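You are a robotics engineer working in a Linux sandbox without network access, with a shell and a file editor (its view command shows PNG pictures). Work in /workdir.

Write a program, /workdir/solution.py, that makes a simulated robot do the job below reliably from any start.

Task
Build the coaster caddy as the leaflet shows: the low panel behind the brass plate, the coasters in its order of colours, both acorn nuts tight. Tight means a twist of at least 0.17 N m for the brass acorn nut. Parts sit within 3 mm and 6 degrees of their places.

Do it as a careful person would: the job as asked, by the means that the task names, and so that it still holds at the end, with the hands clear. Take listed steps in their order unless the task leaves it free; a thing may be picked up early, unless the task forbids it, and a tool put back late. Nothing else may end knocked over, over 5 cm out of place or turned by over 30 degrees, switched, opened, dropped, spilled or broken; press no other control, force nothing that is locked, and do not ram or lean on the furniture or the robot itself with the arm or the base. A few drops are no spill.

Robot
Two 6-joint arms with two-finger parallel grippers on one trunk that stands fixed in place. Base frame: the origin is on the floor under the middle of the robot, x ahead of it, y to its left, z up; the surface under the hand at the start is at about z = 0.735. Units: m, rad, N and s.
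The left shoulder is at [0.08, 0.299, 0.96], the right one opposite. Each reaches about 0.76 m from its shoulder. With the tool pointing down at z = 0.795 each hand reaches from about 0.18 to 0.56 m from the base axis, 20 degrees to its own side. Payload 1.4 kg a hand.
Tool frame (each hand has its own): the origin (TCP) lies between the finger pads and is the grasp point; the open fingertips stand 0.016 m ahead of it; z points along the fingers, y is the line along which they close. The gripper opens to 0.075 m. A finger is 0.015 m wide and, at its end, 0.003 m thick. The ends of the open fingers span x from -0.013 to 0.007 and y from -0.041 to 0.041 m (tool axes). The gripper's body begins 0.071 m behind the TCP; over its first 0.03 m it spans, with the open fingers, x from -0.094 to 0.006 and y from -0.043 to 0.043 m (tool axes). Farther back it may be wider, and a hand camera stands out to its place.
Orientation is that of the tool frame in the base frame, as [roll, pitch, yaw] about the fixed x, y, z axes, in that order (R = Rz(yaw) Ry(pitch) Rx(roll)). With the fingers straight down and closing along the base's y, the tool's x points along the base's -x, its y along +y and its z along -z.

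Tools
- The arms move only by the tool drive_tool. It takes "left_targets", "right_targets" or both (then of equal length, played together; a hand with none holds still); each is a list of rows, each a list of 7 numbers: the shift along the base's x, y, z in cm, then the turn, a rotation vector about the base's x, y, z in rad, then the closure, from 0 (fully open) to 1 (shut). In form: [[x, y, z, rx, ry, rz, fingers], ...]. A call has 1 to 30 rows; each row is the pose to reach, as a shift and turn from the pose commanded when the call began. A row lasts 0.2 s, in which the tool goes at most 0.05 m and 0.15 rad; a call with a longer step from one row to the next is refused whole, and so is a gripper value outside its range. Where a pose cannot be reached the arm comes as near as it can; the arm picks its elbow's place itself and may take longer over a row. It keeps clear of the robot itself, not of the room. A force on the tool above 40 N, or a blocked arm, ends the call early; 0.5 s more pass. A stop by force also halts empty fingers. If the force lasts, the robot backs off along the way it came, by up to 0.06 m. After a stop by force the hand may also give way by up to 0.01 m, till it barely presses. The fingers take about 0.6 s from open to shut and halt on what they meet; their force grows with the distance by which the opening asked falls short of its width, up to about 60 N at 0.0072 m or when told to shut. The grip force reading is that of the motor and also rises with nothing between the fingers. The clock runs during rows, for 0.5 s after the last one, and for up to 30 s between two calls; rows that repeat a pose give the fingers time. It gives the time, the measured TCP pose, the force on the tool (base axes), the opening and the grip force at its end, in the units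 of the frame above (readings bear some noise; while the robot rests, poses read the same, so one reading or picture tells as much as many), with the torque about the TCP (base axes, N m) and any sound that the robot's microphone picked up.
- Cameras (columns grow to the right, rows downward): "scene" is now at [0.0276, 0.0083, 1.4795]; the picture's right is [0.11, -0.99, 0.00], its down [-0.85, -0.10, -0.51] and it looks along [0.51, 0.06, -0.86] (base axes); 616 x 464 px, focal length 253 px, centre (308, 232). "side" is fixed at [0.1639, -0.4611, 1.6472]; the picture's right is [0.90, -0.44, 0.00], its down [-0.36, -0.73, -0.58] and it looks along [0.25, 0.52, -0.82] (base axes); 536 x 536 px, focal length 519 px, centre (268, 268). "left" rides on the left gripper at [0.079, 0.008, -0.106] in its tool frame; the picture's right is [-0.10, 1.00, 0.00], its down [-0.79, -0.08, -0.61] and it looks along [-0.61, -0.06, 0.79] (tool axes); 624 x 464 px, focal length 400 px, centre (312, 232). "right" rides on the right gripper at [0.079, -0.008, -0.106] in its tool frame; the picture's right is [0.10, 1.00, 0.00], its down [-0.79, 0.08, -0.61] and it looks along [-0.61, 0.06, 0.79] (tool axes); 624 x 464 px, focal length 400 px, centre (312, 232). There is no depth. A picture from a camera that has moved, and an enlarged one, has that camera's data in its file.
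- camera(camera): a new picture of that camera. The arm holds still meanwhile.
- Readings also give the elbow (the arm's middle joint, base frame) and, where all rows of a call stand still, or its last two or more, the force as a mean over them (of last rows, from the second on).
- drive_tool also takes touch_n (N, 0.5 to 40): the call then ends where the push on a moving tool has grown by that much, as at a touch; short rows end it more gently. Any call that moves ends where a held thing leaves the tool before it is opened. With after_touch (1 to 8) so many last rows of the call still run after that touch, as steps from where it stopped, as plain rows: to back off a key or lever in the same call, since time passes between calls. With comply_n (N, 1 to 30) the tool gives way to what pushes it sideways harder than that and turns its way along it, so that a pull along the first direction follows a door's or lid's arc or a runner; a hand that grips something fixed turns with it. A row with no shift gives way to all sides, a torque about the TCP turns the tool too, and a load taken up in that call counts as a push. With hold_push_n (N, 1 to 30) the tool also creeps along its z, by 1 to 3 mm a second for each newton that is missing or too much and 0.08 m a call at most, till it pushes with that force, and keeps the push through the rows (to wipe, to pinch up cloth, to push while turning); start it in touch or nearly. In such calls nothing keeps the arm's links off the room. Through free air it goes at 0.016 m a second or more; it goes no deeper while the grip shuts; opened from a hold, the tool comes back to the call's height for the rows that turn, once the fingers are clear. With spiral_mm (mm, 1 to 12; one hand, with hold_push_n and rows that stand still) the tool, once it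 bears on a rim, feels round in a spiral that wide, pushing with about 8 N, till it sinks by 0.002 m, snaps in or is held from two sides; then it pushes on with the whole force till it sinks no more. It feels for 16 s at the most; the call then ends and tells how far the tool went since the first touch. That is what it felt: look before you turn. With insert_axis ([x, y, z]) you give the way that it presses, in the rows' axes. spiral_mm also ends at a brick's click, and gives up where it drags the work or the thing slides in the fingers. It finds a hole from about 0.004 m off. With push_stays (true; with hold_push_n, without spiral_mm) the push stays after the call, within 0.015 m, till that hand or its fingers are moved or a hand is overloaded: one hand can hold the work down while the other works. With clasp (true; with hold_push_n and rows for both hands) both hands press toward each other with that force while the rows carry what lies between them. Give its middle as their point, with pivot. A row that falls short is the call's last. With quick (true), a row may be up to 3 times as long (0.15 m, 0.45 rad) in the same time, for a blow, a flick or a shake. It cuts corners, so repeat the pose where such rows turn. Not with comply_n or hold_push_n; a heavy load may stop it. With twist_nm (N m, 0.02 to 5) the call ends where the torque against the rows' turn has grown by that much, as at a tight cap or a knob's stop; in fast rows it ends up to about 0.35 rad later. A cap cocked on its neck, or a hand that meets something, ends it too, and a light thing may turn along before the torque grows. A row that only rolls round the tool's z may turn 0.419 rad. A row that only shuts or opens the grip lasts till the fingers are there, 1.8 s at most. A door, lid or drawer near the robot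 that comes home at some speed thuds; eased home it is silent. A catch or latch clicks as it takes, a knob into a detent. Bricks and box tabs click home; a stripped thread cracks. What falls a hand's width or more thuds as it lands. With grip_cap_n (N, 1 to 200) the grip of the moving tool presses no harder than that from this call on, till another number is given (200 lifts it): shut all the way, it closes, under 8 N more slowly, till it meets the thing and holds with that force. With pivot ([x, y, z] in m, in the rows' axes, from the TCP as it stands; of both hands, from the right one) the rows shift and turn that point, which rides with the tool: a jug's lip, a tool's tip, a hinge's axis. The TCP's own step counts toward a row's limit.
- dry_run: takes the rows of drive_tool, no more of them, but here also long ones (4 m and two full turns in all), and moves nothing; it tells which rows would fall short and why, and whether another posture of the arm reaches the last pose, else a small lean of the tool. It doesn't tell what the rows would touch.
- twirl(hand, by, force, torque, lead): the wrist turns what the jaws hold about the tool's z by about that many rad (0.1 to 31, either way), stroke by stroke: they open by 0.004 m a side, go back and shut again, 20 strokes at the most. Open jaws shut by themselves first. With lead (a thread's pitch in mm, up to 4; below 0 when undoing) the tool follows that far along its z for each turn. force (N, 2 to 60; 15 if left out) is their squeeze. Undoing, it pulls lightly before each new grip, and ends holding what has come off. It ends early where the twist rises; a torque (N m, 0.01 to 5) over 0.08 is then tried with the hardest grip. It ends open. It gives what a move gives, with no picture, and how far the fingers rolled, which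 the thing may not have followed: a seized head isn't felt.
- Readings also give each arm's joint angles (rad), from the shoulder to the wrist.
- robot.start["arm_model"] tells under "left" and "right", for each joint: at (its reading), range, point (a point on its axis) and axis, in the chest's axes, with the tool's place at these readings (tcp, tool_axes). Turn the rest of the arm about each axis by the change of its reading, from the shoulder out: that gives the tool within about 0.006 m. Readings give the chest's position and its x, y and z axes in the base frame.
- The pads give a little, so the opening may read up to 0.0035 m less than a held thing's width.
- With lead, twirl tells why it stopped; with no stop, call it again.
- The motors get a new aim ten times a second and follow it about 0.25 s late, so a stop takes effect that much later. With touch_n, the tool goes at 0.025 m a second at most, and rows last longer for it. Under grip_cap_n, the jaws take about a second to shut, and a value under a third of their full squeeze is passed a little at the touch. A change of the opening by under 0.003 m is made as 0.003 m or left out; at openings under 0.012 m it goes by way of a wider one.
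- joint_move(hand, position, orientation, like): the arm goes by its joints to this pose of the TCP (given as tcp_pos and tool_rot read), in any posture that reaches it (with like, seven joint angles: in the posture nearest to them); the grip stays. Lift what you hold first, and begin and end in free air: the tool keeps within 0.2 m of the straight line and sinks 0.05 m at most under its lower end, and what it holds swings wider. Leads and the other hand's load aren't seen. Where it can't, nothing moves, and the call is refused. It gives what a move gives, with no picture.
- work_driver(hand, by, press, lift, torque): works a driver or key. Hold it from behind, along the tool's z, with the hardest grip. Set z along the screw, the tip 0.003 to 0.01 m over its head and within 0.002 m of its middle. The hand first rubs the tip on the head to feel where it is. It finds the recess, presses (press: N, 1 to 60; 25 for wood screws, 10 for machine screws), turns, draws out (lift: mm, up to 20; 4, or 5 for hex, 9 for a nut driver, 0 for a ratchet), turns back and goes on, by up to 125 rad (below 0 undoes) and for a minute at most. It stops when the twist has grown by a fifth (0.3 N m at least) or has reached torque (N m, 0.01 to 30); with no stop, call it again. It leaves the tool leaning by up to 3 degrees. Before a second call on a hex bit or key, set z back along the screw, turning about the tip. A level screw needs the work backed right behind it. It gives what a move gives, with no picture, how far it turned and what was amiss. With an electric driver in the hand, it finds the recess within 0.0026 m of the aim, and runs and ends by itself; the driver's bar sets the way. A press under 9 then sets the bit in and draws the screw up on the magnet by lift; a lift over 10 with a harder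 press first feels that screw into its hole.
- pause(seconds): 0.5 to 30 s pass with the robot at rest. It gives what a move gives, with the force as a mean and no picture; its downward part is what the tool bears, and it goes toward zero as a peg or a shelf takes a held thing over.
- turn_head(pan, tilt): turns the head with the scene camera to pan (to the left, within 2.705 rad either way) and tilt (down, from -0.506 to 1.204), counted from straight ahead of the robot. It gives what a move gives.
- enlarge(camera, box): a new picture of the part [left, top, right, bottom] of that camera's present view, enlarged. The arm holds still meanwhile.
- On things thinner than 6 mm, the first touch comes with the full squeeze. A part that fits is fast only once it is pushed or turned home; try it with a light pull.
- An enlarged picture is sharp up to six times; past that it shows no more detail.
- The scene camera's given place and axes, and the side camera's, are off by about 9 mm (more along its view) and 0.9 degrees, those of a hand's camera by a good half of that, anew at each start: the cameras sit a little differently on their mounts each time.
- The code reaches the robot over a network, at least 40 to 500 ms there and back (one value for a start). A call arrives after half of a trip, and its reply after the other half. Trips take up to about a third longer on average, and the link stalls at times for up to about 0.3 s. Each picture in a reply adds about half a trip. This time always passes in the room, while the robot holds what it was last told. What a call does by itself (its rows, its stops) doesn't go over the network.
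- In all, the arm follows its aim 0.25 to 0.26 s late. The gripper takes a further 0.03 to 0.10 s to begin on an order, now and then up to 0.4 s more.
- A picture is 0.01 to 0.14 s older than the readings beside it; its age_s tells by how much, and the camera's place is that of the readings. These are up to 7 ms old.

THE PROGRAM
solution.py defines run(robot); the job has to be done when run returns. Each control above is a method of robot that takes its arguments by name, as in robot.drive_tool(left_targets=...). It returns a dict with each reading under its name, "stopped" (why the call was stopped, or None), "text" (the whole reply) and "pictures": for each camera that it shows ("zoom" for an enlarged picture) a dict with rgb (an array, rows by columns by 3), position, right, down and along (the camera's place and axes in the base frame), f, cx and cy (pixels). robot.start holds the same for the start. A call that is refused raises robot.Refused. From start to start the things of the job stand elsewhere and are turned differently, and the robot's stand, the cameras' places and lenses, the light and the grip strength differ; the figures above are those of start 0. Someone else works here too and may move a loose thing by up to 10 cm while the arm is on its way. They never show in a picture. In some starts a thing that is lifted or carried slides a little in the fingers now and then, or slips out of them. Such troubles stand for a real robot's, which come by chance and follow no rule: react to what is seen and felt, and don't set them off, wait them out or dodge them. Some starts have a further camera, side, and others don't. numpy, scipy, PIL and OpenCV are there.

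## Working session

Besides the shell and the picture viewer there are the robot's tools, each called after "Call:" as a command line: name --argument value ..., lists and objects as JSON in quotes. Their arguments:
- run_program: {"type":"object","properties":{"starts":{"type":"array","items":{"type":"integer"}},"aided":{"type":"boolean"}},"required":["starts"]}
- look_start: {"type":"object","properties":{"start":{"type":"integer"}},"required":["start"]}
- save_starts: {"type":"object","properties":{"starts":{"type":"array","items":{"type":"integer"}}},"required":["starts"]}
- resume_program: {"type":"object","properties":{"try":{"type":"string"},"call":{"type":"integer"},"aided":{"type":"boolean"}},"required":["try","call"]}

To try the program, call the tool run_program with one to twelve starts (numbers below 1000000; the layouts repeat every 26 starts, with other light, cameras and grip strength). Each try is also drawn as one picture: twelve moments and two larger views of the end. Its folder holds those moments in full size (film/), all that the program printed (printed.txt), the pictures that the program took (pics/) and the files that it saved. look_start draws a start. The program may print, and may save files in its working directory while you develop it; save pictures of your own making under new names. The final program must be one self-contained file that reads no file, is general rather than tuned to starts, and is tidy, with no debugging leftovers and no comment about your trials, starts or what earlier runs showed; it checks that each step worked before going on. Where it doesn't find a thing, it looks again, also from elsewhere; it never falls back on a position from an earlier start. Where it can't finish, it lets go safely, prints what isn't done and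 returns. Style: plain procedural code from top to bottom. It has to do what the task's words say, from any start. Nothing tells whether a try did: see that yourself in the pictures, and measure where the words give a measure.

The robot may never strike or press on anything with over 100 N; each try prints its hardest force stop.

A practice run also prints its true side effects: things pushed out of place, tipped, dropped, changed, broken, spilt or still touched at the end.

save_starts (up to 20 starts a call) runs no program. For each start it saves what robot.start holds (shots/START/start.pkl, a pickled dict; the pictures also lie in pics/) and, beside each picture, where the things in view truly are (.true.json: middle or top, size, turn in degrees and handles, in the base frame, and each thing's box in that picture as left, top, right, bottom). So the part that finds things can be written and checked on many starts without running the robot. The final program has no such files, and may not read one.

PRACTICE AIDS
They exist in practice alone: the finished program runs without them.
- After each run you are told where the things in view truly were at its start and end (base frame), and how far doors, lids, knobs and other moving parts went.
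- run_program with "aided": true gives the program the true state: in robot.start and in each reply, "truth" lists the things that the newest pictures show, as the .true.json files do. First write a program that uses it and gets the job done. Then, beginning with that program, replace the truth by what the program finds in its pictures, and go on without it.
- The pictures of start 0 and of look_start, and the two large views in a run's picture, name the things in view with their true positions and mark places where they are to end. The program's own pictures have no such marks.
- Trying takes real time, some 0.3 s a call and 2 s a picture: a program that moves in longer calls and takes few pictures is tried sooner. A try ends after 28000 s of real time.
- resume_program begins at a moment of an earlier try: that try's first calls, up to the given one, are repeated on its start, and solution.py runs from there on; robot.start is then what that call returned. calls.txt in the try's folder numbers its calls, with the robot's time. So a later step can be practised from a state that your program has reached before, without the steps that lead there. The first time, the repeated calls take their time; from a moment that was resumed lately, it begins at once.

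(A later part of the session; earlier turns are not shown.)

```bash
cd /workdir/src; cat p1_shapes.py p2_vision.py
```

```text
"""Builds the coaster caddy with both arms.

Lengths are millimetres and poses are 4 x 4 matrices. The working frame is that of the
project board: its origin lies on the middle of the mat, x away from the robot, z up.
Every thing is a model of convex solids whose edges are fitted to the pictures.
"""
import itertools
from types import SimpleNamespace as Record

import cv2
import numpy as np
from scipy.linalg import block_diag
from scipy.spatial import ConvexHull
from scipy.spatial.transform import Rotation


# ---------------------------------------------------------------- poses

def unit(v):
    return v / np.maximum(np.linalg.norm(v, axis=-1, keepdims=True), 1e-12)


def pose(position=(0, 0, 0), axes=np.eye(3)):
    T = np.eye(4)
    T[:3, :3], T[:3, 3] = axes, position
    return T


def upright(x=0, y=0, z=0, yaw=0):
    """A pose that is turned about the vertical only (degrees)."""
    return pose((x, y, z), Rotation.from_euler("z", yaw, degrees=True).as_matrix())


def tool_pose(position, yaw, pitch):
    """Fingers down, then leaning ahead by pitch, then turned by yaw (degrees)."""
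    return pose(position, Rotation.from_euler("ZY", [yaw, 180 - pitch], degrees=True).as_matrix())


def heading(T):
    """The yaw of an upright thing or of a leaning tool, in degrees."""
    return np.degrees(np.arctan2(-T[0, 1], T[1, 1]))


def inverse(T):
    return pose(-T[:3, :3].T @ T[:3, 3], T[:3, :3].T)


def apply(T, points):
    return points @ np.swapaxes(T[..., :3, :3], -1, -2) + (T[:3, 3] if T.ndim == 2 else T[:, None, :3, 3])


def motion(step):
    """The pose, or the poses, given by a shift and a rotation vector."""
    step = np.asarray(step, float)
    T = np.zeros(step.shape[:-1] + (4, 4))
    T[..., :3, :3] = Rotation.from_rotvec(step[..., 3:]).as_matrix()
    T[..., :3, 3], T[..., 3, 3] = step[..., :3], 1
    return T


def between(A, B):
    """Shift and rotation vector from pose A to pose B, in the axes of A."""
    T = inverse(A) @ B
    return np.r_[T[:3, 3], Rotation.from_matrix(T[:3, :3]).as_rotvec()]


def apart(A, B, lever=60):
    """How far two poses are apart, a turn counting by what it does at the lever's end."""
    step = between(A, B)
    return max(np.linalg.norm(step[:3]), lever * np.linalg.norm(step[3:]))


def spread(shift, turn):
    """Covariance of a pose from its deviations in mm and degrees."""
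    return np.diag(np.r_[np.ones(3) * shift, np.radians(np.ones(3) * turn)] ** 2 + 1e-12)


def place_of(thing):
    return thing.pose if thing.parent is None else place_of(thing.parent) @ thing.pose


def put(thing, T, parent):
    """Sets a thing at T, from now on riding with parent."""
    thing.parent = parent
    thing.pose = T if parent is None else inverse(place_of(parent)) @ T


def rides_with(thing, other):
    return thing is not None and (thing is other or rides_with(thing.parent, other))


# ---------------------------------------------------------------- models

(MAT, WALNUT, BRASS, PINE, TAN, RED, BLACK, GREEN, WINE, HOLE, PAPER, TABLE, FINGER, ROBOT,
 UNKNOWN, LINE) = range(16)
COLOURS = np.array([
    [165, 185, 172], [98, 68, 60], [165, 130, 45], [170, 130, 90], [150, 100, 42], [135, 50, 55],
    [58, 56, 58], [52, 90, 56], [105, 45, 48], [15, 10, 8], [215, 210, 198], [170, 130, 85],
    [40, 40, 40], [40, 40, 40], [175, 160, 135], [0, 0, 0]], float)

ROD_Y, ROD_TOP, FLOOR, RIB_TOP = 93.4, 157.0, 10.0, 23.5
END_HEIGHT, SHOULDER, GROOVE_X = 125.0, 66.0, 50.6
SLOT_PITCH, HANDLE_HEIGHT = 26.0, 12.0
NUT_SEAT, THREAD_LENGTH, THREAD_PITCH = FLOOR + END_HEIGHT + HANDLE_HEIGHT, 6.0, 1.0


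def solid(corners, material, rounding=0.5):
    """A convex solid with its face planes and, for each edge, its ends and both face normals."""
    corners = np.array(corners, float)
    hull = ConvexHull(corners)
    planes, face = np.unique(hull.equations.round(6) + 0.0, axis=0, return_inverse=True)
    face = face.ravel()
    edges = [(*corners[np.delete(hull.simplices[i], k)], planes[face[i], :3], planes[face[j], :3])
             for i, around in enumerate(hull.neighbors) for k, j in enumerate(around)
             if face[i] < face[j]]
    return Record(corners=corners, planes=planes, edges=edges, rounding=rounding,
                  materials=np.full(len(planes), material), low=corners.min(0), high=corners.max(0))


def box(xs, ys, zs, material, rounding=0.5):
    return solid(list(itertools.product(xs, ys, zs)), material, rounding)


def lifted(outline, axis, level):
    return np.insert(np.array(outline, float), axis, level, axis=1)


def prism(outline, axis, levels, material, rounding=0.5):
    return solid(np.concatenate([lifted(outline, axis, h) for h in levels]), material, rounding)


def circle(radius, count, centre=(0, 0)):
    angles = (np.arange(count) + 0.5) * 2 * np.pi / count
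    return centre + radius * np.c_[np.cos(angles), np.sin(angles)]


def painted(outline, axis, level, facing, inner, outer):
    """The border of a patch of colour on a face."""
    points, normal = lifted(outline, axis, level), np.eye(3)[axis] * facing
    if np.cross(points[1] - points[0], points[2] - points[1]) @ normal < 0:
        points = points[::-1]
    return [(a, b, normal, inner, outer) for a, b in zip(points, np.roll(points, -1, 0))]


def depth_in(solids, points):
    """How far each point lies outside the nearest solid; below zero inside."""
    return np.min([(points @ s.planes[:, :3].T + s.planes[:, 3]).max(1) for s in solids], axis=0)


def shape(solids, marks=(), plain=(), length=5.0):
    """A model: its solids, and its edges and marks cut into short pieces. Plain solids give none."""
    lines = [(a, b, n1, n2, s.rounding, -1, -1) for s in solids for a, b, n1, n2 in s.edges]
    lines += [(np.array(a), np.array(b), n, n, 0, inner, outer) for a, b, n, inner, outer in marks]
    rows = []
    for a, b, *rest in lines:
        count = max(1, round(np.linalg.norm(b - a) / length))
        rows += [np.hstack([a + (b - a) * (k + 0.5) / count, (b - a) / (2 * count), *rest])
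                 for k in range(count)]
    rows, every = np.reshape(rows, (-1, 15)), [*solids, *plain]
    middle, n1, n2 = rows[:, :3], rows[:, 6:9], rows[:, 9:12]
    cosine = (n1 * n2).sum(1, keepdims=True)
    over = [middle + 0.3 * (a + unit(a * cosine - b)) for a, b in ((n1, n2), (n2, n1))]
    rows = rows[(rows[:, 13] >= 0) | (np.minimum(*[depth_in(every, p) for p in over]) > 0)]
    corners = np.concatenate([s.corners for s in every])
    return Record(solids=every, low=corners.min(0), high=corners.max(0), middle=rows[:, :3],
                  half=rows[:, 3:6], n1=rows[:, 6:9], n2=rows[:, 9:12], rounding=rows[:, 12:13],
                  paint=rows[:, 13:15].astype(int))


def board_shape():
    """The cutting mat with its grid, back rail, label and the holders of the parts."""
    solids = [box((-175, 175), (-370, 370), (-9, 0), MAT, 0),
              box((168.7, 175), (-370, 370), (0, 23.8), PINE, 0)]
    for s in (-1, 1):
        solids += [box((5.4, 74.6), (y + s * 4.1, y + s * 9.4), (0, 15.5), PINE, 0)
                   for y in 150 + 37 * np.arange(6)]
        solids += [box((-4.8, 64.8), (y + s * 9, y + s * 14.6), (0, 13.5), PINE, 0) for y in (-170, -240)]
        solids += [box((x + s * 4.3, x + s * 9.5), (185.4, 304.6), (0, 11.3), PINE, 0) for x in (-45, -100)]
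        solids += [box((-114.8, -65.2), (s * 60 - 214.8, s * 60 - 205.2), (0, 10), PINE, 0)]
    xs, ys, up = -167.49 + 25.39 * np.arange(13), -353.85 + 25.41 * np.arange(29), np.eye(3)[2]
    grid = [((x, ys[0], 0), (x, ys[-1], 0), up, LINE, MAT) for x in xs]
    grid += [((xs[0], y, 0), (160, y, 0), up, LINE, MAT) for y in ys]
    return shape(solids, grid, [box((-165, -131), (-76, 76), (-1, 0.3), PAPER),
                                box((-200, 300), (-450, 450), (-40, -9), TABLE)], length=8)


def base_shape():
    sides = [-84.5, *[(k - 2.5) * SLOT_PITCH + s * 3.7 for k in range(6) for s in (-1, 1)], 84.5]
    solids = [box((-62, 62), (-112, 112), (0, FLOOR), WALNUT, 2)]
    solids += [box((-45.5, 45.5), sides[k:k + 2], (FLOOR, RIB_TOP), WALNUT, 0.1) for k in range(0, 14, 2)]
    solids += [prism(circle(2.92, 16, (0, y)), 2, (FLOOR, ROD_TOP), BRASS, 0.8) for y in (-ROD_Y, ROD_Y)]
    return shape(solids, plain=[box((-63.5, -62), (-30, 30), (1, FLOOR), BRASS)])


def end_shape():
    """Grooves on the +y face, star on the -y face."""
    top = [(-43.2, SHOULDER), (43.2, SHOULDER), (16.2, END_HEIGHT), (-16.2, END_HEIGHT)]
    solids = [prism(top, 1, (-8, 8), WALNUT, 2.7), box((-47.3, 47.3), (-8, 8), (0, SHOULDER), WALNUT, 1.4),
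              prism(circle(26.45, 24, (0, 48)), 1, (-8.6, -8), TAN, 0.1)]
    for s in (-1, 1):
        solids += [box((s * 47.3, s * 53.9), (-8, 3.4), (0, SHOULDER), WALNUT, 1.4),
                   box((s * 53.9, s * 60), (-8, 8), (0, SHOULDER), WALNUT, 1.4)]
    return shape(solids, painted(circle(3.68, 10), 2, END_HEIGHT, 1, HOLE, WALNUT))


def panel_shape(height):
    sheet = box((-3, 3), (-89.5, 89.5), (0, height), TAN, 1.2)
    sheet.materials[np.abs(sheet.planes[:, 0]) < 0.5] = WINE
    return shape([sheet])


def coaster_shape(colour):
    outline = [(32 * sx + 13 * np.cos(a), 45 + 32 * sz + 13 * np.sin(a))
               for k, (sx, sz) in enumerate([(1, 1), (-1, 1), (-1, -1), (1, -1)])
               for a in (k + np.linspace(0, 1, 5)) * np.pi / 2]
    rings = [line for s in (-1, 1) for radius, inner, outer in ((34.4, TAN, colour), (30.8, colour, TAN))
             for line in painted(circle(radius, 36, (0, 45)), 1, 3 * s, s, inner, outer)]
    return shape([prism(outline, 1, (-3, 3), colour, 0.9)], rings)


def handle_shape():
    solids = [box((-13, 13), ys, (0, HANDLE_HEIGHT), material, 0.5)
              for ys, material in (((-108, -58.7), WALNUT), ((-58.7, 58.7), RED), ((58.7, 108), WALNUT))]
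    return shape(solids, [line for y in (-ROD_Y, ROD_Y)
                          for line in painted(circle(4.17, 10, (0, y)), 2, HANDLE_HEIGHT, 1, HOLE, WALNUT)])


def nut_shape():
    profile = [(11.8, 0), (12.35, 0.6), (12.35, 10.6), (11.6, 11.9), (10.4, 14.9), (7.9, 17.4), (4.8, 19), (2, 19.7)]
    return shape([solid(np.concatenate([lifted(circle(r, 24), 2, z) for r, z in profile]), BRASS, 0)])


# Sections of a finger in the tool frame: z, x of its near and far edge, y of its outer and inner face.
FINGER_SECTIONS = np.array([
    [15.0, 5.42, -5.13, 2.91, 0.09], [7.2, 5.47, -13.38, 4.31, 0.19], [-5.8, 5.46, -23.88, 6.6, 0.39],
    [-12.8, 5.81, -30.49, 7.72, 0.94], [-19.8, 5.96, -36.56, 10.52, 1.29], [-27.8, 5.98, -44.1, 13.87, 1.86],
    [-37.8, 5.97, -55, 18.09, 1], [-47.8, 5.86, -75, 22.4, 1], [-71, 6, -88, 30, 1]])


def finger_shape(side):
    cuts = [[(near, side * outer, z), (near, side * inner, z), (far, side * inner, z)]
            for z, near, far, outer, inner in FINGER_SECTIONS]
    slabs = [solid(a + b, FINGER, 0) for a, b in zip(cuts, cuts[1:])]
    return shape(slabs[:6], plain=slabs[6:], length=2.5)


def gripper_shape():
    return shape([], plain=[box((-94, 6), (-43, 43), (-101, -71), ROBOT),
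                            prism(circle(32, 8, (-44, 0)), 2, (-200, -101), ROBOT),
                            box((-15, 60), (-8, 8), (-140, -120), ROBOT)])


def link_shape(length):
    return shape([], plain=[prism(circle(45, 8), 2, (-35, length + 35), ROBOT)])


def new_thing(name, model, T=np.eye(4), parent=None):
    return Record(name=name, shape=model, pose=T, parent=parent)


def kit():
    """The board and the parts that it has holders for."""
    end = end_shape()
    things = [new_thing("board", board_shape()), new_thing("base", base_shape()),
              new_thing("right end", end, upright(30, -240)), new_thing("left end", end, upright(30, -170)),
              new_thing("tall panel", panel_shape(64), upright(-45, 245)),
              new_thing("low panel", panel_shape(36), upright(-100, 245)),
              new_thing("handle", handle_shape(), upright(-90, -210, 10))]
    things += [new_thing(f"coaster {k}", coaster_shape(BLACK), upright(40, 150 + 37 * k)) for k in range(6)]
    return {thing.name: thing for thing in things}


# ---------------------------------------------------------------- vision

EDGE_WORTH = 0.4  # neighbouring pieces of an edge err alike, so each counts for less than one measurement


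def new_view(picture, eye):
    """A picture, taken from the place of the frame eye."""
    rgb = np.asarray(picture["rgb"], np.float32)
    return Record(image=cv2.GaussianBlur(rgb, (0, 0), 0.6), f=picture["f"], eye=eye,
                  centre=np.array([picture["cx"], picture["cy"]]) - 0.5, size=np.array(rgb.shape[1::-1]))


def to_pixels(view, points):
    """Pixels of points that are given in the camera's own frame."""
    return points[..., :2] / np.maximum(points[..., 2:], 1.0) * view.f + view.centre


def project(view, points):
    return to_pixels(view, apply(inverse(place_of(view.eye)), points))


def cast(view, pixels, things):
    """What each pixel should show: point, distance, material, colour and the thing's index."""
    camera = place_of(view.eye)
    rays = unit(np.c_[(pixels - view.centre) / view.f, np.ones(len(pixels))]) @ camera[:3, :3].T
    distance, material = np.full(len(rays), 5000.0), np.full(len(rays), UNKNOWN)
    light, owner = np.ones(len(rays)), np.full(len(rays), -1)
    for index, thing in enumerate(things):
        T = place_of(thing)
        origin, ways = apply(inverse(T), camera[:3, 3]), rays @ T[:3, :3]
        for s in thing.shape.solids:
            middle = (s.low + s.high) / 2 - origin
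            near = np.flatnonzero(middle @ middle - (ways @ middle) ** 2 < np.sum((s.high - s.low) ** 2) / 4)
            slope = s.planes[:, :3] @ ways[near].T + 1e-12
            meet = -(s.planes[:, :3] @ origin + s.planes[:, 3])[:, None] / slope
            entries = np.where(slope < 0, meet, -np.inf)
            entry, leave = entries.max(0), np.where(slope > 0, meet, np.inf).min(0)
            hit = (entry > 0) & (entry < leave) & (entry < distance[near])
            face, near = entries[:, hit].argmax(0), near[hit]
            distance[near], material[near], owner[near] = entry[hit], s.materials[face], index
            light[near] = 0.5 + 0.5 * np.clip(s.planes[face, :3] @ T[2, :3], 0, 1)
    return Record(point=camera[:3, 3] + rays * distance[:, None], distance=distance, material=material,
                  light=light, colour=COLOURS[material] * light[:, None], owner=owner)


def facing_edges(thing, origin):
    """The edge pieces of a thing that face a camera, shifted as far as their rounding makes them seem."""
    model, T = thing.shape, place_of(thing)
    sight = unit(apply(inverse(T), origin) - model.middle)
    a, b = (model.n1 * sight).sum(1), (model.n2 * sight).sum(1)
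    cosine, mark = (model.n1 * model.n2).sum(1), model.paint[:, 0] >= 0
    rim, ridge = (a > 0) != (b > 0), unit(model.n1 + model.n2)
    outward = unit(np.cross(model.half, sight))
    outward *= np.sign((outward * np.where(mark[:, None], np.cross(model.half, model.n1), ridge))
                       .sum(1, keepdims=True))
    core = model.middle - model.rounding * (model.n1 + model.n2) / (1.001 + cosine[:, None])
    points = core + model.rounding * np.where(rim[:, None], outward, ridge)
    keep = np.where(mark, a > 0.2, rim | (cosine < 0.8) & (a > 0))
    R = T[:3, :3].T
    return apply(T, points[keep]), model.half[keep] @ R, outward[keep] @ R, model.paint[keep]


def subset(record, chosen):
    return Record(**{key: value[chosen] for key, value in vars(record).items()})


def expected_edges(view, things, used):
    """The edge pieces of the used things that the view should show with some contrast."""
    camera = place_of(view.eye)
    found = [facing_edges(thing, camera[:3, 3]) for thing in used]
    e = Record(**{key: np.concatenate(parts)
                  for key, parts in zip(("point", "half", "outward", "paint"), zip(*found))})
    numbers = {id(thing): index for index, thing in enumerate(things)}
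    e.owner = np.repeat([numbers[id(thing)] for thing in used], [len(f[0]) for f in found])
    e.pixel = project(view, e.point)
    e.along = project(view, e.point + e.half) - e.pixel
    e.length = np.linalg.norm(e.along, axis=1)
    e = subset(e, (e.pixel > 6).all(1) & (e.pixel < view.size - 7).all(1) & (e.length > 0.7)
               & ((e.point - camera[:3, 3]) @ camera[:3, 2] > 30))
    e.across = unit(e.along[:, ::-1] * [1, -1])
    e.across *= np.sign(((project(view, e.point + e.outward) - e.pixel) * e.across).sum(1, keepdims=True))
    e.distance, e.line = np.linalg.norm(e.point - camera[:3, 3], axis=1), e.paint[:, 0] == LINE
    aside = np.where(e.line, 4.0, 2.0)[:, None] * e.across
    both = cast(view, np.r_[e.pixel - aside, e.pixel + aside], things)
    inner, outer = subset(both, slice(len(aside))), subset(both, slice(len(aside), None))
    mark, slack = e.paint[:, :1] >= 0, 4 + 8 * e.distance / view.f
    first = np.where(mark, COLOURS[e.paint[:, 0]] * inner.light[:, None], inner.colour)
    second = np.where(mark, COLOURS[e.paint[:, 1]] * outer.light[:, None], outer.colour)
    e.step, e.tones = unit(second - first), tones(second) - tones(first)
    e.contrast = np.linalg.norm(second - first, axis=1) / (np.linalg.norm(first + second, axis=1) / 2 + 30)
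    seen = (inner.owner == e.owner) & (np.abs(inner.distance - e.distance) < 3 * slack)
    seen &= (np.minimum(inner.distance, outer.distance) > e.distance - slack - 4) & (outer.material != ROBOT)
    seen &= ~mark[:, 0] | (outer.owner == e.owner)
    seen &= np.where(e.line, (inner.material == MAT) & (outer.material == MAT), e.contrast > 0.2)
    return subset(e, seen)


def find_edges(view, e, reach):
    """Offset in pixels from each expected piece to the edge in the picture, and how clear that is."""
    span = int(np.ceil(reach.max()))
    across, along = np.arange(-span - 3, span + 4), np.linspace(-0.85, 0.85, 5)
    grid = (e.pixel[:, None, None] + across[:, None, None] * e.across[:, None, None]
            + along[:, None] * e.along[:, None, None]).astype(np.float32)
    strip = cv2.remap(view.image, grid.reshape(len(grid), -1, 2), None, cv2.INTER_LINEAR,
                      borderMode=cv2.BORDER_REPLICATE).reshape(len(grid), -1, len(along), 3).mean(2)
    step = ((strip[:, 3:-1] - strip[:, 1:-3]) * e.step[:, None]).sum(2)
    level = np.linalg.norm(strip[:, 3:-1] + strip[:, 1:-3], axis=2) / 2 + 30
    grey = strip.mean(2)
    dip, slant = (grey[:, 4:] + grey[:, :-4]) / 2 - grey[:, 2:-2], np.abs(grey[:, 4:] - grey[:, :-4])
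    thin = (dip - slant / 2) / (grey[:, 2:-2] + 20) / 0.025 * (dip < grey[:, 2:-2] / 4)
    signal = np.where(e.line[:, None], dip, step)
    clear = np.where(e.line[:, None], thin, step / level / (0.45 * e.contrast[:, None].clip(0.3, 0.9)))
    before, here, after, offsets = signal[:, :-2], signal[:, 1:-1], signal[:, 2:], across[3:-3]
    peak = (here >= before) & (here > after) & (np.abs(offsets) <= reach[:, None] + 0.5)
    clear = peak * clear[:, 1:-1].clip(0, 1) * (0.6 + 0.4 * here / np.maximum(here.max(1, keepdims=True), 1e-6))
    best = np.arange(len(grid)), (clear * np.exp(-0.5 * (offsets / (0.6 * reach[:, None])) ** 2)).argmax(1)
    fine = 0.5 * (before - after)[best] / np.minimum((before - 2 * here + after)[best], -1e-6)
    return offsets[best[1]] + fine.clip(-0.5, 0.5), np.where(clear[best] > 0.3, clear[best], 0)


def edge_slopes(view, e, things, frames):
    """How many pixels each edge piece moves for small motions of the frames."""
    camera = place_of(view.eye)
    local = apply(inverse(camera), e.point)
    slope = (np.c_[e.across, -(e.across * local[:, :2]).sum(1) / local[:, 2]]
             * view.f / local[:, 2:]) @ camera[:3, :3].T
    blocks = []
    for frame in frames:
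        T = place_of(frame)
        sign = np.array([rides_with(t, frame) for t in things], float)[e.owner] - rides_with(view.eye, frame)
        blocks += [sign[:, None] * part @ T[:3, :3] for part in (slope, np.cross(e.point - T[:3, 3], slope))]
    return np.hstack(blocks)


def fit(views, things, used, free, rounds=6, first_reach=14):
    """Moves the free frames, given as (frame, covariance), until the models match the pictures.

    Returns each frame's new covariance and, for each used thing, how many of its edge pieces
    should show and the share of them that was found.
    """
    frames, starts = [f for f, _ in free], [f.pose for f, _ in free]
    prior = np.zeros((6 * len(free),) * 2)
    for k, (_, covariance) in enumerate(free):
        prior[6 * k:6 * k + 6, 6 * k:6 * k + 6] = covariance
    stiffness, covariance, limits = np.linalg.inv(prior), prior, np.geomspace(first_reach, 2, rounds - 1)
    for limit in [*limits, 2]:
        rows = [np.zeros((0, 5 + len(prior)))]
        for view in views:
            e = expected_edges(view, things, used)
            if len(e.point):
                J = edge_slopes(view, e, things, frames)
                reach = np.clip(3 * np.sqrt(((J @ prior) * J).sum(1)), 2, limit)
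                offset, clear = find_edges(view, e, reach)
                noise = np.maximum(np.hypot(0.35, 0.15 * view.f / e.distance), reach / 4)
                rows.append(np.c_[offset, clear * ~(e.line & (reach > 5)), noise, e.owner, e.line, J])
        rows = np.concatenate(rows)
        (offset, clear, noise, owner, line), J = rows[:, :5].T, rows[:, 5:]
        moved = np.concatenate([between(start, frame.pose) for start, frame in zip(starts, frames)])
        step = np.zeros(len(prior))
        for _ in range(6):
            weight = EDGE_WORTH * clear / (noise ** 2 + (offset - J @ step) ** 2)
            covariance = np.linalg.inv(J.T @ (J * weight[:, None]) + stiffness)
            step = covariance @ (J.T @ (weight * offset) - stiffness @ moved)
        for k, frame in enumerate(frames):
            frame.pose = frame.pose @ motion(step[6 * k:6 * k + 6])
    good = (clear > 0) & (np.abs(offset - J @ step) < 2 * noise)
    own = {t.name: (owner == k) & (line == 0) for k, t in enumerate(things)}
    return Record(covariance={f.name: covariance[6 * k:6 * k + 6, 6 * k:6 * k + 6] for k, f in enumerate(frames)},
                  count={name: int(m.sum()) for name, m in own.items()},
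                  share={name: good[m].sum() / max(m.sum(), 1) for name, m in own.items()},
                  overall=good[line == 0].sum() / max((line == 0).sum(), 20))


def tones(colours):
    """Brightness and two hues; a change of light or colour cast only adds a constant to them."""
    r, g, b = np.moveaxis(np.log(colours + 12.0), -1, 0)
    return np.stack([g, 2 * (r - g), 2 * (b - g)], -1).astype(np.float32)


def pixel_grid(low, high, count):
    gap = np.sqrt(np.prod(high - low) / count)
    return np.mgrid[low[0] + gap / 2:high[0]:gap, low[1] + gap / 2:high[1]:gap].reshape(2, -1).T


def tone_image(view, blur, hiding):
    """The picture's tones, and as a fourth layer where none of the hiding things is in the way."""
    columns, lines = view.size // 8
    pixels = (np.mgrid[:lines, :columns].reshape(2, -1).T[:, ::-1] + 0.5) * 8 - 0.5
    free = (cast(view, pixels, hiding).owner < 0).reshape(lines, columns).astype(np.float32)
    free = cv2.resize(cv2.erode(free, np.ones((3, 3))), tuple(view.size))
    return np.dstack([cv2.GaussianBlur(tones(view.image), (0, 0), blur), free])


def likeness(view, layers, points, expected):
    """For each set of points in the camera's frame, how well the picture follows the expected tones."""
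    seen = cv2.remap(layers, to_pixels(view, points).astype(np.float32), None, cv2.INTER_LINEAR)
    weight = seen[..., 3:] > 0.99
    total = weight.sum(1, keepdims=True) + 1e-3
    a, b = [(x - (x * weight).sum(1, keepdims=True) / total) * weight for x in (seen[..., :3], expected)]
    match = (a * b).sum((1, 2)) / np.sqrt((a * a).sum((1, 2)) * (b * b).sum((1, 2)) + 1e-3)
    return match * np.minimum(1, total[:, 0, 0] / (0.2 * len(expected)))


def rough_fit(view, things, hiding, frame, covariance, seed=0):
    """Random search for the pose of a frame that carries the camera, by the colours of the picture."""
    random, start = np.random.default_rng(seed), frame.pose
    mean, scatter, stiffness = np.zeros(6), 1.5 * covariance, np.linalg.inv(covariance)
    to_eye = inverse(place_of(view.eye)) @ place_of(frame)
    for blur, count in ((9, 1500), (8, 500), (6, 400), (5, 300), (4, 300), (3, 300), (2, 200), (2, 200)):
        hits = cast(view, pixel_grid(-0.08 * view.size, 1.08 * view.size, 2000), things)
        hits = subset(hits, hits.owner >= 0)
        points, expected = hits.point.astype(np.float32), tones(hits.colour)
        steps = random.multivariate_normal(mean, scatter, count)
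        outer = place_of(frame) @ inverse(frame.pose) @ start
        cameras = (to_eye @ np.linalg.inv(outer @ motion(steps))).astype(np.float32)
        scores = likeness(view, tone_image(view, blur, hiding), apply(cameras, points), expected)
        best = steps[np.argsort(0.002 * ((steps @ stiffness) * steps).sum(1) - scores)[:25]]
        scatter = 0.15 * scatter + (best - mean).T @ (best - mean) / len(best) * 0.5 + np.cov(best.T) * 0.5
        mean = best[:12].mean(0)
        frame.pose = start @ motion(mean)
    return scores.max()


def sweep(view, things, used, frame, steps, blur):
    """How well the edges of the used things would match the picture after each step of the frame."""
    e, T = expected_edges(view, things, used), place_of(frame)
    if len(e.point) < 8:
        return np.zeros(len(steps))
    e, scores = subset(e, slice(None, None, 1 + len(e.point) // 150)), []
    image = cv2.GaussianBlur(tones(view.image), (0, 0), blur)
    for some in np.array_split(steps, 1 + len(steps) // 5000):
        moves = T @ motion(some) @ inverse(T)
        moves = np.linalg.inv(moves) if rides_with(view.eye, frame) else moves
        pixels = to_pixels(view, apply(inverse(place_of(view.eye)) @ moves, e.point))
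        inner, outer = [cv2.remap(image, (pixels + s * 2 * blur * e.across).astype(np.float32), None,
                                  cv2.INTER_LINEAR, borderMode=cv2.BORDER_REPLICATE) for s in (-1, 1)]
        change = outer - inner
        size = np.maximum(np.linalg.norm(change, axis=2), 0.6 * np.linalg.norm(e.tones, axis=1))
        scores.append(((change * unit(e.tones)).sum(2) / size).sum(1) / (len(e.point) + 20))
    return np.concatenate(scores)


def span(limit, step):
    return step * np.arange(-(limit // step), limit // step + 1)


def grid_steps(x=(0,), y=(0,), z=(0,), roll=(0,), pitch=(0,), yaw=(0,)):
    """Every combination of the given shifts and turns (degrees)."""
    return np.array(list(itertools.product(x, y, z, roll, pitch, yaw))) * np.repeat([1, np.pi / 180], 3)
```

```bash
cd /workdir/src; cat p3_arms.py p4_moves.py
```

```text
# ---------------------------------------------------------------- the arms and their errors

JOINT_LOW = np.array([-2.583, -1.536, 0.035, -1.536, 0.035, -2.059])
JOINT_HIGH = np.array([3.019, 2.059, 3.054, 1.536, 3.107, 2.059])
JOINT_POINTS = np.array([[0, 0, -40.9], [20, 0, 0], [20, 0, 264], [-40, 0, 509], [-40, 0, 583], [-40, 0, 583]])
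LINK_MASSES = np.array([1.2, 1.0, 0.4, 0.3, 0.7])
UPPER_ARM, FOREARM, FOREARM_BEND, WRIST = 264.0, np.hypot(60, 245), np.arctan2(-60, 245), 74.0
TOOL_LENGTH, TOOL_ASIDE, FULL_GAP = 166.3, 44.0, 75.0

# What makes a hand lie elsewhere than it is read, as parts of one vector that the pictures refine:
# the joints' zero, sag and backlash, the arm's stand, the tool's seat, and a rest that soon passes.
OFFSET, SAG, LASH, STAND, TOOL, REST = [slice(6 * k, 6 * k + 6) for k in range(6)]
USUAL_ERRORS = np.radians([0] * 6 + [0, 0.04, 0.16, 0.6, 0.6, 0.6] + [0.11] * 6 + [0] * 18)
REST_SPREAD = np.radians([0.05, 0.04, 0.04, 0.06, 0.08, 0.08])
ERROR_SPREAD = np.r_[np.radians([2.5] * 6 + [0, 0.05, 0.1, 0.4, 0.4, 0.4] + [0.04] * 6), [15, 15, 8],
                     np.radians([0.7, 0.7, 1.2]), [1] * 3, np.radians([0.4] * 3), REST_SPREAD]
ERROR_DRIFT = np.r_[np.radians([0.01] * 6), [0] * 12, [0.03] * 3, [0] * 15]


class Unfinished(Exception):
    """A step of the job did not work."""


class Slipped(Exception):
    """A load has left the fingers."""


def chain(side, joints):
    """Points and axes of the joints, and the tool's pose, in the frame of the shoulder."""
    axes = np.array([[0, 0, -side], [0, 1, 0], [0, 1, 0], [0, 1, 0], [-side, 0, 0], [0, 1, 0]], float)
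    turns, points, T = Rotation.from_rotvec(axes * joints[:, None]).as_matrix(), JOINT_POINTS.copy(), np.eye(4)
    for k, point in enumerate(JOINT_POINTS):
        points[k], axes[k] = apply(T, point), T[:3, :3] @ axes[k]
        T = T @ pose(point - turns[k] @ point, turns[k])
    home = pose((TOOL_ASIDE - 40, -side * TOOL_LENGTH, 583), [[1, 0, 0], [0, 0, -side], [0, side, 0]])
    return points, axes, T @ home


def solve_joints(side, T):
    """The joints that put the tool at T in the frame of the shoulder, or None."""
    wrist = T[:3, 3] - TOOL_LENGTH * T[:3, 2] - TOOL_ASIDE * T[:3, 0]
    bearing = np.arctan2(wrist[1], wrist[0])
    ahead = np.cos(bearing) * T[0, 2] + np.sin(bearing) * T[1, 2]
    aside = np.cos(bearing) * T[1, 2] - np.sin(bearing) * T[0, 2]
    lean = np.arctan2(ahead, T[2, 2]) % (2 * np.pi)
    out, up = np.hypot(*wrist[:2]) - 20 - WRIST * np.sin(lean), wrist[2] - WRIST * np.cos(lean)
    cosine = (out ** 2 + up ** 2 - UPPER_ARM ** 2 - FOREARM ** 2) / (2 * UPPER_ARM * FOREARM)
    if abs(cosine) > 1:
        return None
    bend = np.arccos(cosine)
    shoulder = np.arctan2(out, up) - np.arctan2(FOREARM * np.sin(bend), UPPER_ARM + FOREARM * cosine)
    elbow = bend - FOREARM_BEND
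    joints = np.array([-side * bearing, shoulder, elbow, lean - shoulder - elbow,
                       np.arccos(np.clip(-side * aside, -1, 1)), 0])
    roll = chain(side, joints)[2][:3, :3].T @ T[:3, :3]
    joints[5] = -side * np.arctan2(roll[1, 0], roll[0, 0])
    return joints


def gravity_torques(side, joints):
    points, axes, T = chain(side, joints)
    centres = np.r_[(points[1:4] + points[2:5]) / 2, [points[4], apply(T, np.array([-30, 0, -100]))]]
    carried = LINK_MASSES * (np.arange(5) >= np.arange(6)[:, None] - 1)
    levers = (carried[..., None] * (centres - points[:, None])).sum(1) / 1000
    return 9.8 * (axes[:, 1] * levers[:, 0] - axes[:, 0] * levers[:, 1])


def lag_after(arm, change, torques):
    """On which side of its backlash each link stands after the motors have turned by change."""
    dragged = np.clip(arm.lag - change / np.maximum(arm.errors[LASH], 5e-4), -1, 1)
    return np.where(np.abs(torques) > 0.08, np.sign(torques), dragged)


def joint_errors(arm, joints, lag=None):
    return (arm.errors[OFFSET] + arm.errors[REST] + arm.errors[SAG] * gravity_torques(arm.side, joints)
            + arm.errors[LASH] * (arm.lag if lag is None else lag))


def true_chain(arm, joints):
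    """Where the joints and the hand really are at these joint readings."""
    points, axes, T = chain(arm.side, joints + joint_errors(arm, joints))
    stand = arm.stand @ motion(arm.errors[STAND])
    return apply(stand, points), axes @ stand[:3, :3].T, stand @ T @ motion(arm.errors[TOOL])


def joints_for(arm, T):
    """The joint readings at which the hand is really at T, or None if that is out of reach."""
    stand = arm.stand @ motion(arm.errors[STAND])
    real = solve_joints(arm.side, inverse(stand) @ T @ inverse(motion(arm.errors[TOOL])))
    if real is None:
        return None
    joints = real - joint_errors(arm, real - arm.errors[OFFSET])
    lag = lag_after(arm, 6 * (joints - arm.joints), gravity_torques(arm.side, joints))
    joints = real - joint_errors(arm, joints, lag)
    return joints if joint_room(joints) > 0.01 else None


def joint_room(joints):
    """How far the arm is from the nearest joint stop or from being stretched out."""
    return min((joints - JOINT_LOW).min(), (JOINT_HIGH - joints).min(), (joints[2] + FOREARM_BEND - 0.25) / 3)


def error_slopes(arm):
    """How the hand moves, in its own axes, for a change in each of the errors."""
    points, axes, T = true_chain(arm, arm.joints)
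    stand = arm.stand @ motion(arm.errors[STAND])
    joints = np.r_[np.cross(axes, T[:3, 3] - points).T, axes.T]
    shifted = np.r_[stand[:3, :3], np.zeros((3, 3))]
    turned = np.r_[np.cross(stand[:3, :3].T, T[:3, 3] - stand[:3, 3]).T, stand[:3, :3]]
    own = np.kron(np.eye(2), T[:3, :3].T)
    joints, sag = own @ joints, gravity_torques(arm.side, arm.joints)
    return np.c_[joints, joints * sag, joints * arm.lag, own @ shifted, own @ turned, np.eye(6), joints]


def hand_covariance(arm):
    H = error_slopes(arm)
    return H @ arm.doubt @ H.T + spread(0.1, 0.02)


def learn_errors(arm, covariance):
    """Kalman update of the arm's errors from its hand's fitted pose and that pose's covariance."""
    before = arm.errors
    for _ in range(3):
        H, expected = error_slopes(arm), hand_covariance(arm)
        gain = arm.doubt @ H.T @ np.linalg.inv(expected)
        arm.errors = before + gain @ (between(true_chain(arm, arm.joints)[2], arm.hand.pose)
                                      + H @ (arm.errors - before))
    arm.doubt = arm.doubt - gain @ (expected - covariance) @ gain.T + np.diag(ERROR_DRIFT ** 2)


def camera_pose(picture):
    axes = np.array([picture["right"], picture["down"], picture["along"]]).T
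    return pose(1000 * np.array(picture["position"]), Rotation.from_matrix(axes).as_matrix())


def read_tool(reply, name):
    return pose(1000 * np.array(reply[name + "_tcp_pos"]),
                Rotation.from_euler("xyz", reply[name + "_tool_rot"]).as_matrix())


def new_arm(start, name, side):
    shoulder = pose(1000 * np.array(start["chest position"]) + (60, 300 * side, 0))
    hand = new_thing(name + " hand", gripper_shape())
    mount = inverse(read_tool(start, name)) @ camera_pose(start["pictures"][name])
    return Record(name=name, side=side, shoulder=shoulder, stand=shoulder, hand=hand, errors=USUAL_ERRORS,
                  doubt=np.diag(ERROR_SPREAD ** 2), eye=new_thing(name + " eye", None, mount, hand),
                  fingers=[new_thing(f"{name} finger {s}", finger_shape(s), parent=hand) for s in (-1, 1)],
                  links=[new_thing(f"{name} link {k}", link_shape(length))
                         for k, length in enumerate((UPPER_ARM, FOREARM, WRIST))]
                  + [new_thing(name + " camera", shape([], plain=[box((68, 98), (-22, 22), (-135, -100), ROBOT)]),
                               parent=hand)],
                  grip=new_thing(name + " grip", None, parent=hand), load=None, opening=FULL_GAP,
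                  joints=np.zeros(6), lag=np.zeros(6), command=read_tool(start, name))


def follow(arm, joints):
    """Brings the arm's model to these joint readings."""
    kept = np.ones(len(arm.errors))
    kept[REST] = np.exp(-np.abs(joints - arm.joints) / 0.02)
    arm.errors, arm.doubt = arm.errors * kept, arm.doubt * np.outer(kept, kept)
    arm.doubt[REST, REST] += np.diag((1 - kept[REST] ** 2) * REST_SPREAD ** 2)
    arm.lag = lag_after(arm, joints - arm.joints, gravity_torques(arm.side, joints))
    points, axes, arm.hand.pose = true_chain(arm, joints)
    arm.joints = joints
    for link, a, b, axis in zip(arm.links, points[1:4], points[2:5], axes[1:4]):
        link.pose = pose(a, np.c_[axis, np.cross(unit(b - a), axis), unit(b - a)])


def take_readings(cell, reply):
    for arm in cell.arms:
        arm.read = read_tool(reply, arm.name)
        arm.gap, arm.twist = 1000 * reply[arm.name + "_finger_gap"], reply[arm.name + "_ft_torque"][2]
        joints = solve_joints(arm.side, inverse(arm.shoulder) @ arm.read)
        follow(arm, np.delete(reply[arm.name + "_joint angles"], 2) if joints is None else joints)
        for s, finger in zip((-1, 1), arm.fingers):
            finger.pose = pose((0, s * arm.gap / 2, 0))


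def rows_for(arm, targets):
    """Rows of drive_tool for tool poses as the robot reads them."""
    turns = Rotation.from_matrix([T[:3, :3] @ arm.command[:3, :3].T for T in targets]).as_rotvec()
    closure = float(np.clip(1 - arm.opening / FULL_GAP, 0, 1))
    return [[*map(float, (T[:3, 3] - arm.command[:3, 3]) / 10), *map(float, turn), closure]
            for T, turn in zip(targets, turns)]


def as_read(arm, joints):
    return arm.shoulder @ chain(arm.side, joints)[2]


def drive(cell, arm, targets, touching=False, **options):
    """Sends the tool through poses as the robot reads them. Tells whether it got to the last one.

    The next move counts from where the tool came to rest, which makes up for sag and friction.
    After a move that ends touching something, it counts from where the tool was sent.
    """
    for first in range(0, len(targets), 30):
        some = targets[first:first + 30]
        reply = cell.robot.drive_tool(**{arm.name + "_targets": rows_for(arm, some)}, **options)
        short = reply["stopped"] or "out of reach" in reply["text"]
        for T in some[:-1]:
            passed = solve_joints(arm.side, inverse(arm.shoulder) @ T)
            if not short and passed is not None and np.linalg.norm(T[:3, 3] - some[-1][:3, 3]) > 5:
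                follow(arm, passed)
        take_readings(cell, reply)
        arm.command = arm.read if short or not touching and first + 30 >= len(targets) else some[-1]
        if short and arm.load:
            take_readings(cell, cell.robot.pause(seconds=1))
        if any(holder.load and holder.gap < 2 for holder in cell.arms):
            raise Slipped
        if short:
            return False
    return True


# ---------------------------------------------------------------- clearance and routes

BODY_SPHERES = np.array(
    [(x, y, -87, 19) for x in (-80, -56, -32, -8) for y in (-33, -11, 11, 33)]
    + [(-44, 0, z, 36) for z in (-125, -155, -185)]
    + [(83, 0, -116, 21), (55, 0, -125, 12), (35, 0, -128, 12), (12, 0, -132, 14)], float)
TRAVEL_ROOM, ARM_ROOM = 12.0, 45.0


def surroundings():
    """Space to keep out of: the leaflet behind the mat, the neighbours beside it, the table."""
    return new_thing("surroundings", shape([], plain=[
        box((185, 500), (-900, 900), (-50, 330), UNKNOWN), box((-200, 185), (400, 900), (-50, 80), UNKNOWN),
        box((-260, 185), (-900, 900), (-80, -9), UNKNOWN)]))


def robot_shape():
    """The plate on which the arms stand, their feet and the post of the head."""
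    feet = [box((0, 120), (y - 60, y + 60), (840, 895), ROBOT) for y in (-300, 300)]
    return shape([], plain=[box((-100, 165), (-450, 450), (700, 840), ROBOT),
                            box((-60, 50), (-50, 50), (840, 1500), ROBOT), *feet])


def hand_spheres(gap, load=None):
    """Spheres (x, y, z, radius) in the tool frame that cover the hand and what it holds."""
    levels = np.linspace(15, -71, 12)
    near, far, outer = [np.interp(-levels, -FINGER_SECTIONS[:, 0], FINGER_SECTIONS[:, k]) for k in (1, 2, 3)]
    finger = np.array([(x, gap / 2 + y, z, 1) for z, a, b, thick in zip(levels, near, far, outer)
                       for x in np.linspace(a, b, 2 + int((a - b) / 10))
                       for y in (1, np.interp(x, (b - 1, max(b, -13)), (2 if z > -40 else thick / 2, thick - 1)))])
    parts = [BODY_SPHERES, finger, finger * (1, -1, 1, 1)]
    if load is not None:
        points = apply(load.parent.pose @ load.pose, load.shape.middle[load.shape.paint[:, 0] < 0])
        parts.append(np.c_[points, np.zeros(len(points))])
    return np.concatenate(parts)


def arm_spheres(arm, joints, of_hand):
    """Spheres that cover the links and the hand, in the board's frame."""
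    points, _, T = true_chain(arm, joints)
    links = np.concatenate([np.linspace(points[k], points[k + 1], n) for k, n in ((1, 5), (2, 6), (3, 2))])
    return np.r_[np.c_[links, np.full(len(links), 42)], np.c_[apply(T, of_hand[:, :3]), of_hand[:, 3]]]


def room_to_things(spheres, things, enough=30.0):
    """The least distance from the spheres to the things, up to enough."""
    room = enough
    for thing in things:
        local, radius = apply(inverse(place_of(thing)), spheres[:, :3]), spheres[:, 3]
        near = np.maximum(thing.shape.low - local, local - thing.shape.high).max(1) - radius < room
        local, radius = local[near], radius[near]
        for s in thing.shape.solids if len(local) else ():
            outside = np.linalg.norm(np.maximum(np.maximum(s.low - local, local - s.high), 0), axis=1)
            near = outside - radius < room
            if near.any():
                distance = np.maximum(depth_in([s], local[near]), np.where(outside > 0, outside, -1e3)[near])
                room = min(room, (distance - radius[near]).min())
    return room


def coarse_spheres(spheres):
    return np.r_[spheres[spheres[:, 3] > 5], spheres[spheres[:, 3] <= 5][::12]]


def room_between(spheres, others):
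    a, b = coarse_spheres(spheres), coarse_spheres(others)
    return (np.linalg.norm(a[:, None, :3] - b[:, :3], axis=2) - a[:, 3:] - b[:, 3]).min()


def other_arm(cell, arm):
    return cell.arms[arm is cell.arms[0]]


def present_spheres(arm):
    return arm_spheres(arm, arm.joints, hand_spheres(arm.gap, arm.load))


def obstacles(cell, *but):
    return [t for t in [*cell.things.values(), cell.surroundings, cell.body]
            if not any(t is x for x in (*but, *[arm.load for arm in cell.arms]))]


def joint_line(a, b, step):
    return np.linspace(a, b, 2 + int(np.abs(b - a).max() / step))[1:]


def find_route(cell, arm, goal):
    """Joint poses that lead to the goal clear of everything, or None."""
    of_hand, things = hand_spheres(max(arm.gap, arm.opening), arm.load), obstacles(cell)
    other = present_spheres(other_arm(cell, arm))

    def rooms(path):
        spheres = np.concatenate([arm_spheres(arm, joints, of_hand) for joints in path])
        return np.array([room_to_things(spheres, things, 50), room_between(spheres, other)])

    unsure = 2 * np.sqrt(np.trace(hand_covariance(arm)[:3, :3]))
    wanted = np.array([min(TRAVEL_ROOM + unsure, 50), ARM_ROOM])
    at_goal = rooms([goal])
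    if at_goal[1] < ARM_ROOM:
        return None
    wanted = np.minimum(wanted, np.minimum(rooms([arm.joints]), at_goal) - 2)
    random, drawn_in = np.random.default_rng(0), np.array([0, -0.3, 0, 0, 0, 0])
    detours = [[np.clip(arm.joints + (goal - arm.joints) * share + size * (drawn_in + random.normal(0, 0.3, 6)),
                        JOINT_LOW + 0.05, JOINT_HIGH - 0.05) for share in shares]
               for size in np.linspace(0.2, 2, 60) for shares in ([0.5], [0.1, 0.9])]
    routes = [[arm.joints, *via, goal] for via in [[], *detours] if all(joint_room(j) > 0 for j in via)]
    routes.sort(key=lambda r: np.linalg.norm(np.diff(r, axis=0) * (2, 2, 2, 1, 1, 0.5), axis=1).sum())
    for route in routes:
        if all((rooms(joint_line(a, b, step)) >= wanted).all()
               for step in (0.3, 0.025) for a, b in zip(route, route[1:])):
            return route
    return None


def eased(count):
    """Shares of a way for so many rows, starting and ending gently."""
    return (1 - np.cos(np.pi * np.arange(1, count + 1) / count)) / 2


def route_poses(arm, route):
    targets = []
    for a, b in zip(route, route[1:]):
        poses = [as_read(arm, joints) for joints in np.linspace(a, b, 9)]
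        steps = np.array([between(A, B) for A, B in zip(poses, poses[1:])])
        count = 8 * max(np.linalg.norm(steps[:, :3], axis=1).max() / 25, np.linalg.norm(steps[:, 3:], axis=1).max() / 0.08)
        targets += [as_read(arm, a + (b - a) * share) for share in eased(2 + int(count))]
    return targets


def travel(cell, arm, T):
    """Takes the hand to T through free air, moving the other arm aside if need be."""
    goal = joints_for(arm, T)
    route = None if goal is None else find_route(cell, arm, goal)
    if route is None and goal is not None and other_arm(cell, arm).load is None:
        park(cell, other_arm(cell, arm))
        route = find_route(cell, arm, goal)
    return route is not None and drive(cell, arm, route_poses(arm, route) + [as_read(arm, goal)])


def park(cell, arm):
    goal = solve_joints(arm.side, tool_pose((170, 130 * arm.side, 50), 0, 10))
    if np.abs(goal - arm.joints).max() < 0.05:
        return True
    route = find_route(cell, arm, goal)
    return route is not None and drive(cell, arm, route_poses(arm, route))


def straight(cell, arm, T, speed=8.0, rest=1, **options):
    """Moves the hand in a straight line to T, by about speed mm a row."""
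    start = arm.hand.pose
    step = between(start, T)
    count = 1 + int(max(np.linalg.norm(step[:3]) / speed, np.linalg.norm(step[3:]) / 0.07))
    path = [joints_for(arm, start @ motion(step * share)) for share in eased(count)]
    if path[-1] is None:
        return False
    targets = [as_read(arm, joints) for joints in path if joints is not None]
    return drive(cell, arm, targets + targets[-1:] * rest, **options)


# ---------------------------------------------------------------- looking

def hand_things(arm):
    return [arm.hand, *arm.fingers]


def everything(cell):
    return [*cell.things.values(), *[t for arm in cell.arms for t in hand_things(arm) + arm.links]]


def hand_view(cell, arm):
    return new_view(cell.robot.camera(camera=arm.name)["pictures"][arm.name], arm.eye)


def looking_at(arm, point, yaw, pitch, distance, row=140):
    """The hand's pose that shows a point just beyond the fingertips in its camera."""
    T = tool_pose((0, 0, 0), yaw, pitch)
    sight = apply(T @ arm.eye.pose, distance * unit(np.array([0, (row - 232) / 400, 1])))
    return pose(np.array(point) - sight, T[:3, :3])


def scene_view(cell, points):
    """An enlarged picture from the head of the part of the room in which the points lie."""
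    pixels = project(cell.overview, np.array(points, float))
    half = cell.overview.size * np.clip(((np.ptp(pixels, axis=0) + 12) / cell.overview.size).max(), 1 / 6, 1) / 2
    middle = np.clip((pixels.min(0) + pixels.max(0)) / 2, half, cell.overview.size - half)
    low, high = middle - half, middle + half
    reply = cell.robot.enlarge(camera="scene", box=[int(x) for x in (*low, *high)])
    return new_view(reply["pictures"]["zoom"], cell.overview.eye)


def corners_of(low, high):
    return np.array(list(itertools.product(*zip(low, high))), float)


def find_board(cell):
    """Finds the board with the head's camera, which places the robot in the board's frame."""
    things, board = list(cell.things.values()), cell.things["board"]
    for attempt, (pan, tilt) in enumerate([(0, 1.0), (0.25, 0.95), (-0.25, 0.95), (0, 0.85)]):
        cell.robot.turn_head(pan=pan, tilt=tilt)
        picture = cell.robot.camera(camera="scene")["pictures"]["scene"]
        eye = new_thing("head", None, camera_pose(picture), cell.body)
        cell.overview, cell.body.pose = new_view(picture, eye), upright(-470, 0, -744)
        rough_fit(cell.overview, things, [], cell.body, spread((50, 100, 10), (0.5, 0.5, 3)), attempt)
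        camera, stand = place_of(eye), cell.body.pose
        cell.body.pose = upright(stand[0, 3], stand[1, 3], -744, np.degrees(np.arctan2(stand[1, 0], stand[0, 0])))
        put(eye, camera, cell.body)
        view = scene_view(cell, corners_of((-200, -400, 0), (200, 400, 100)))
        if fit([view], things, things, [(eye, spread(15, 1.5))], rounds=9).share[board.name] > 0.5:
            stand = place_of(eye) @ inverse(camera_pose(picture))
            camera, yaw = place_of(eye), np.degrees(np.arctan2(stand[1, 0], stand[0, 0]))
            middle = apply(inverse(stand), np.zeros(3))
            cell.body.pose = inverse(upright(middle[0], middle[1], 744, -yaw))
            put(eye, camera, cell.body)
            for arm in cell.arms:
                arm.stand = cell.body.pose @ arm.shoulder
                follow(arm, arm.joints)
            return
    raise Unfinished("the board with the kit was not found")


def find_mount(arm, view):
    """Finds where the camera sits on the hand from the fingers in its picture."""
    steps = grid_steps(span(18, 2), span(14, 1), span(20, 2))
    nominal, own = arm.eye.pose, hand_things(arm)
    arm.eye.pose = nominal @ motion(steps[sweep(view, own, arm.fingers, arm.eye, steps, 2).argmax()])
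    if fit([view], own, arm.fingers, [(arm.eye, spread(4, 0.3))]).overall > 0.6:
        return True
    arm.eye.pose = nominal
    return False


def locate_hand(cell, arm, view):
    """Finds the hand on the board while its place is still unsure, and learns from it."""
    things, covariance = list(cell.things.values()), hand_covariance(arm)
    for seed in range(3):
        arm.hand.pose = true_chain(arm, arm.joints)[2]
        if seed or np.trace(covariance[:3, :3]) > 9:
            rough_fit(view, things, hand_things(arm), arm.hand, covariance + spread(2, 0.3), seed)
        found = fit([view], everything(cell), things, [(arm.hand, spread(8, 2))], rounds=8)
        if found.overall > 0.55:
            measured = np.linalg.inv(found.covariance[arm.hand.name] + spread(0.1, 0.02))
            doubt = np.linalg.inv(measured + np.linalg.inv(covariance))
            expected = true_chain(arm, arm.joints)[2]
            arm.hand.pose = expected @ motion(doubt @ measured @ between(expected, arm.hand.pose))
            learn_errors(arm, doubt)
            return True
    arm.hand.pose = true_chain(arm, arm.joints)[2]
    return False


def calibrate(cell, arm):
    """Looks at the board from several postures to learn how the arm differs from its readings."""
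    mounted, located = False, 0
    for y, yaw, pitch, distance in [(140, 0, 20, 400), (150, -45, 25, 350), (60, -90, 20, 330), (200, 35, 15, 330),
                                    (200, 0, 0, 300), (40, -20, 45, 300), (100, -60, 5, 320), (150, 0, 35, 300)]:
        if located < 6 and travel(cell, arm, looking_at(arm, (0, y * arm.side, 20), yaw * arm.side, pitch, distance)):
            view = hand_view(cell, arm)
            mounted = mounted or find_mount(arm, view)
            located += mounted and locate_hand(cell, arm, view)
    if located < 3:
        raise Unfinished(f"the {arm.name} hand's camera did not find the board")


def new_cell(robot):
    """All that is known of the robot and the things around it."""
    cell = Record(robot=robot, things=kit(), surroundings=surroundings(), overview=None,
                  body=new_thing("robot", robot_shape(), upright(-470, 0, -744)),
                  arms=[new_arm(robot.start, "left", 1), new_arm(robot.start, "right", -1)])
    for arm in cell.arms:
        arm.stand = cell.body.pose @ arm.shoulder
    take_readings(cell, robot.start)
    return cell
```

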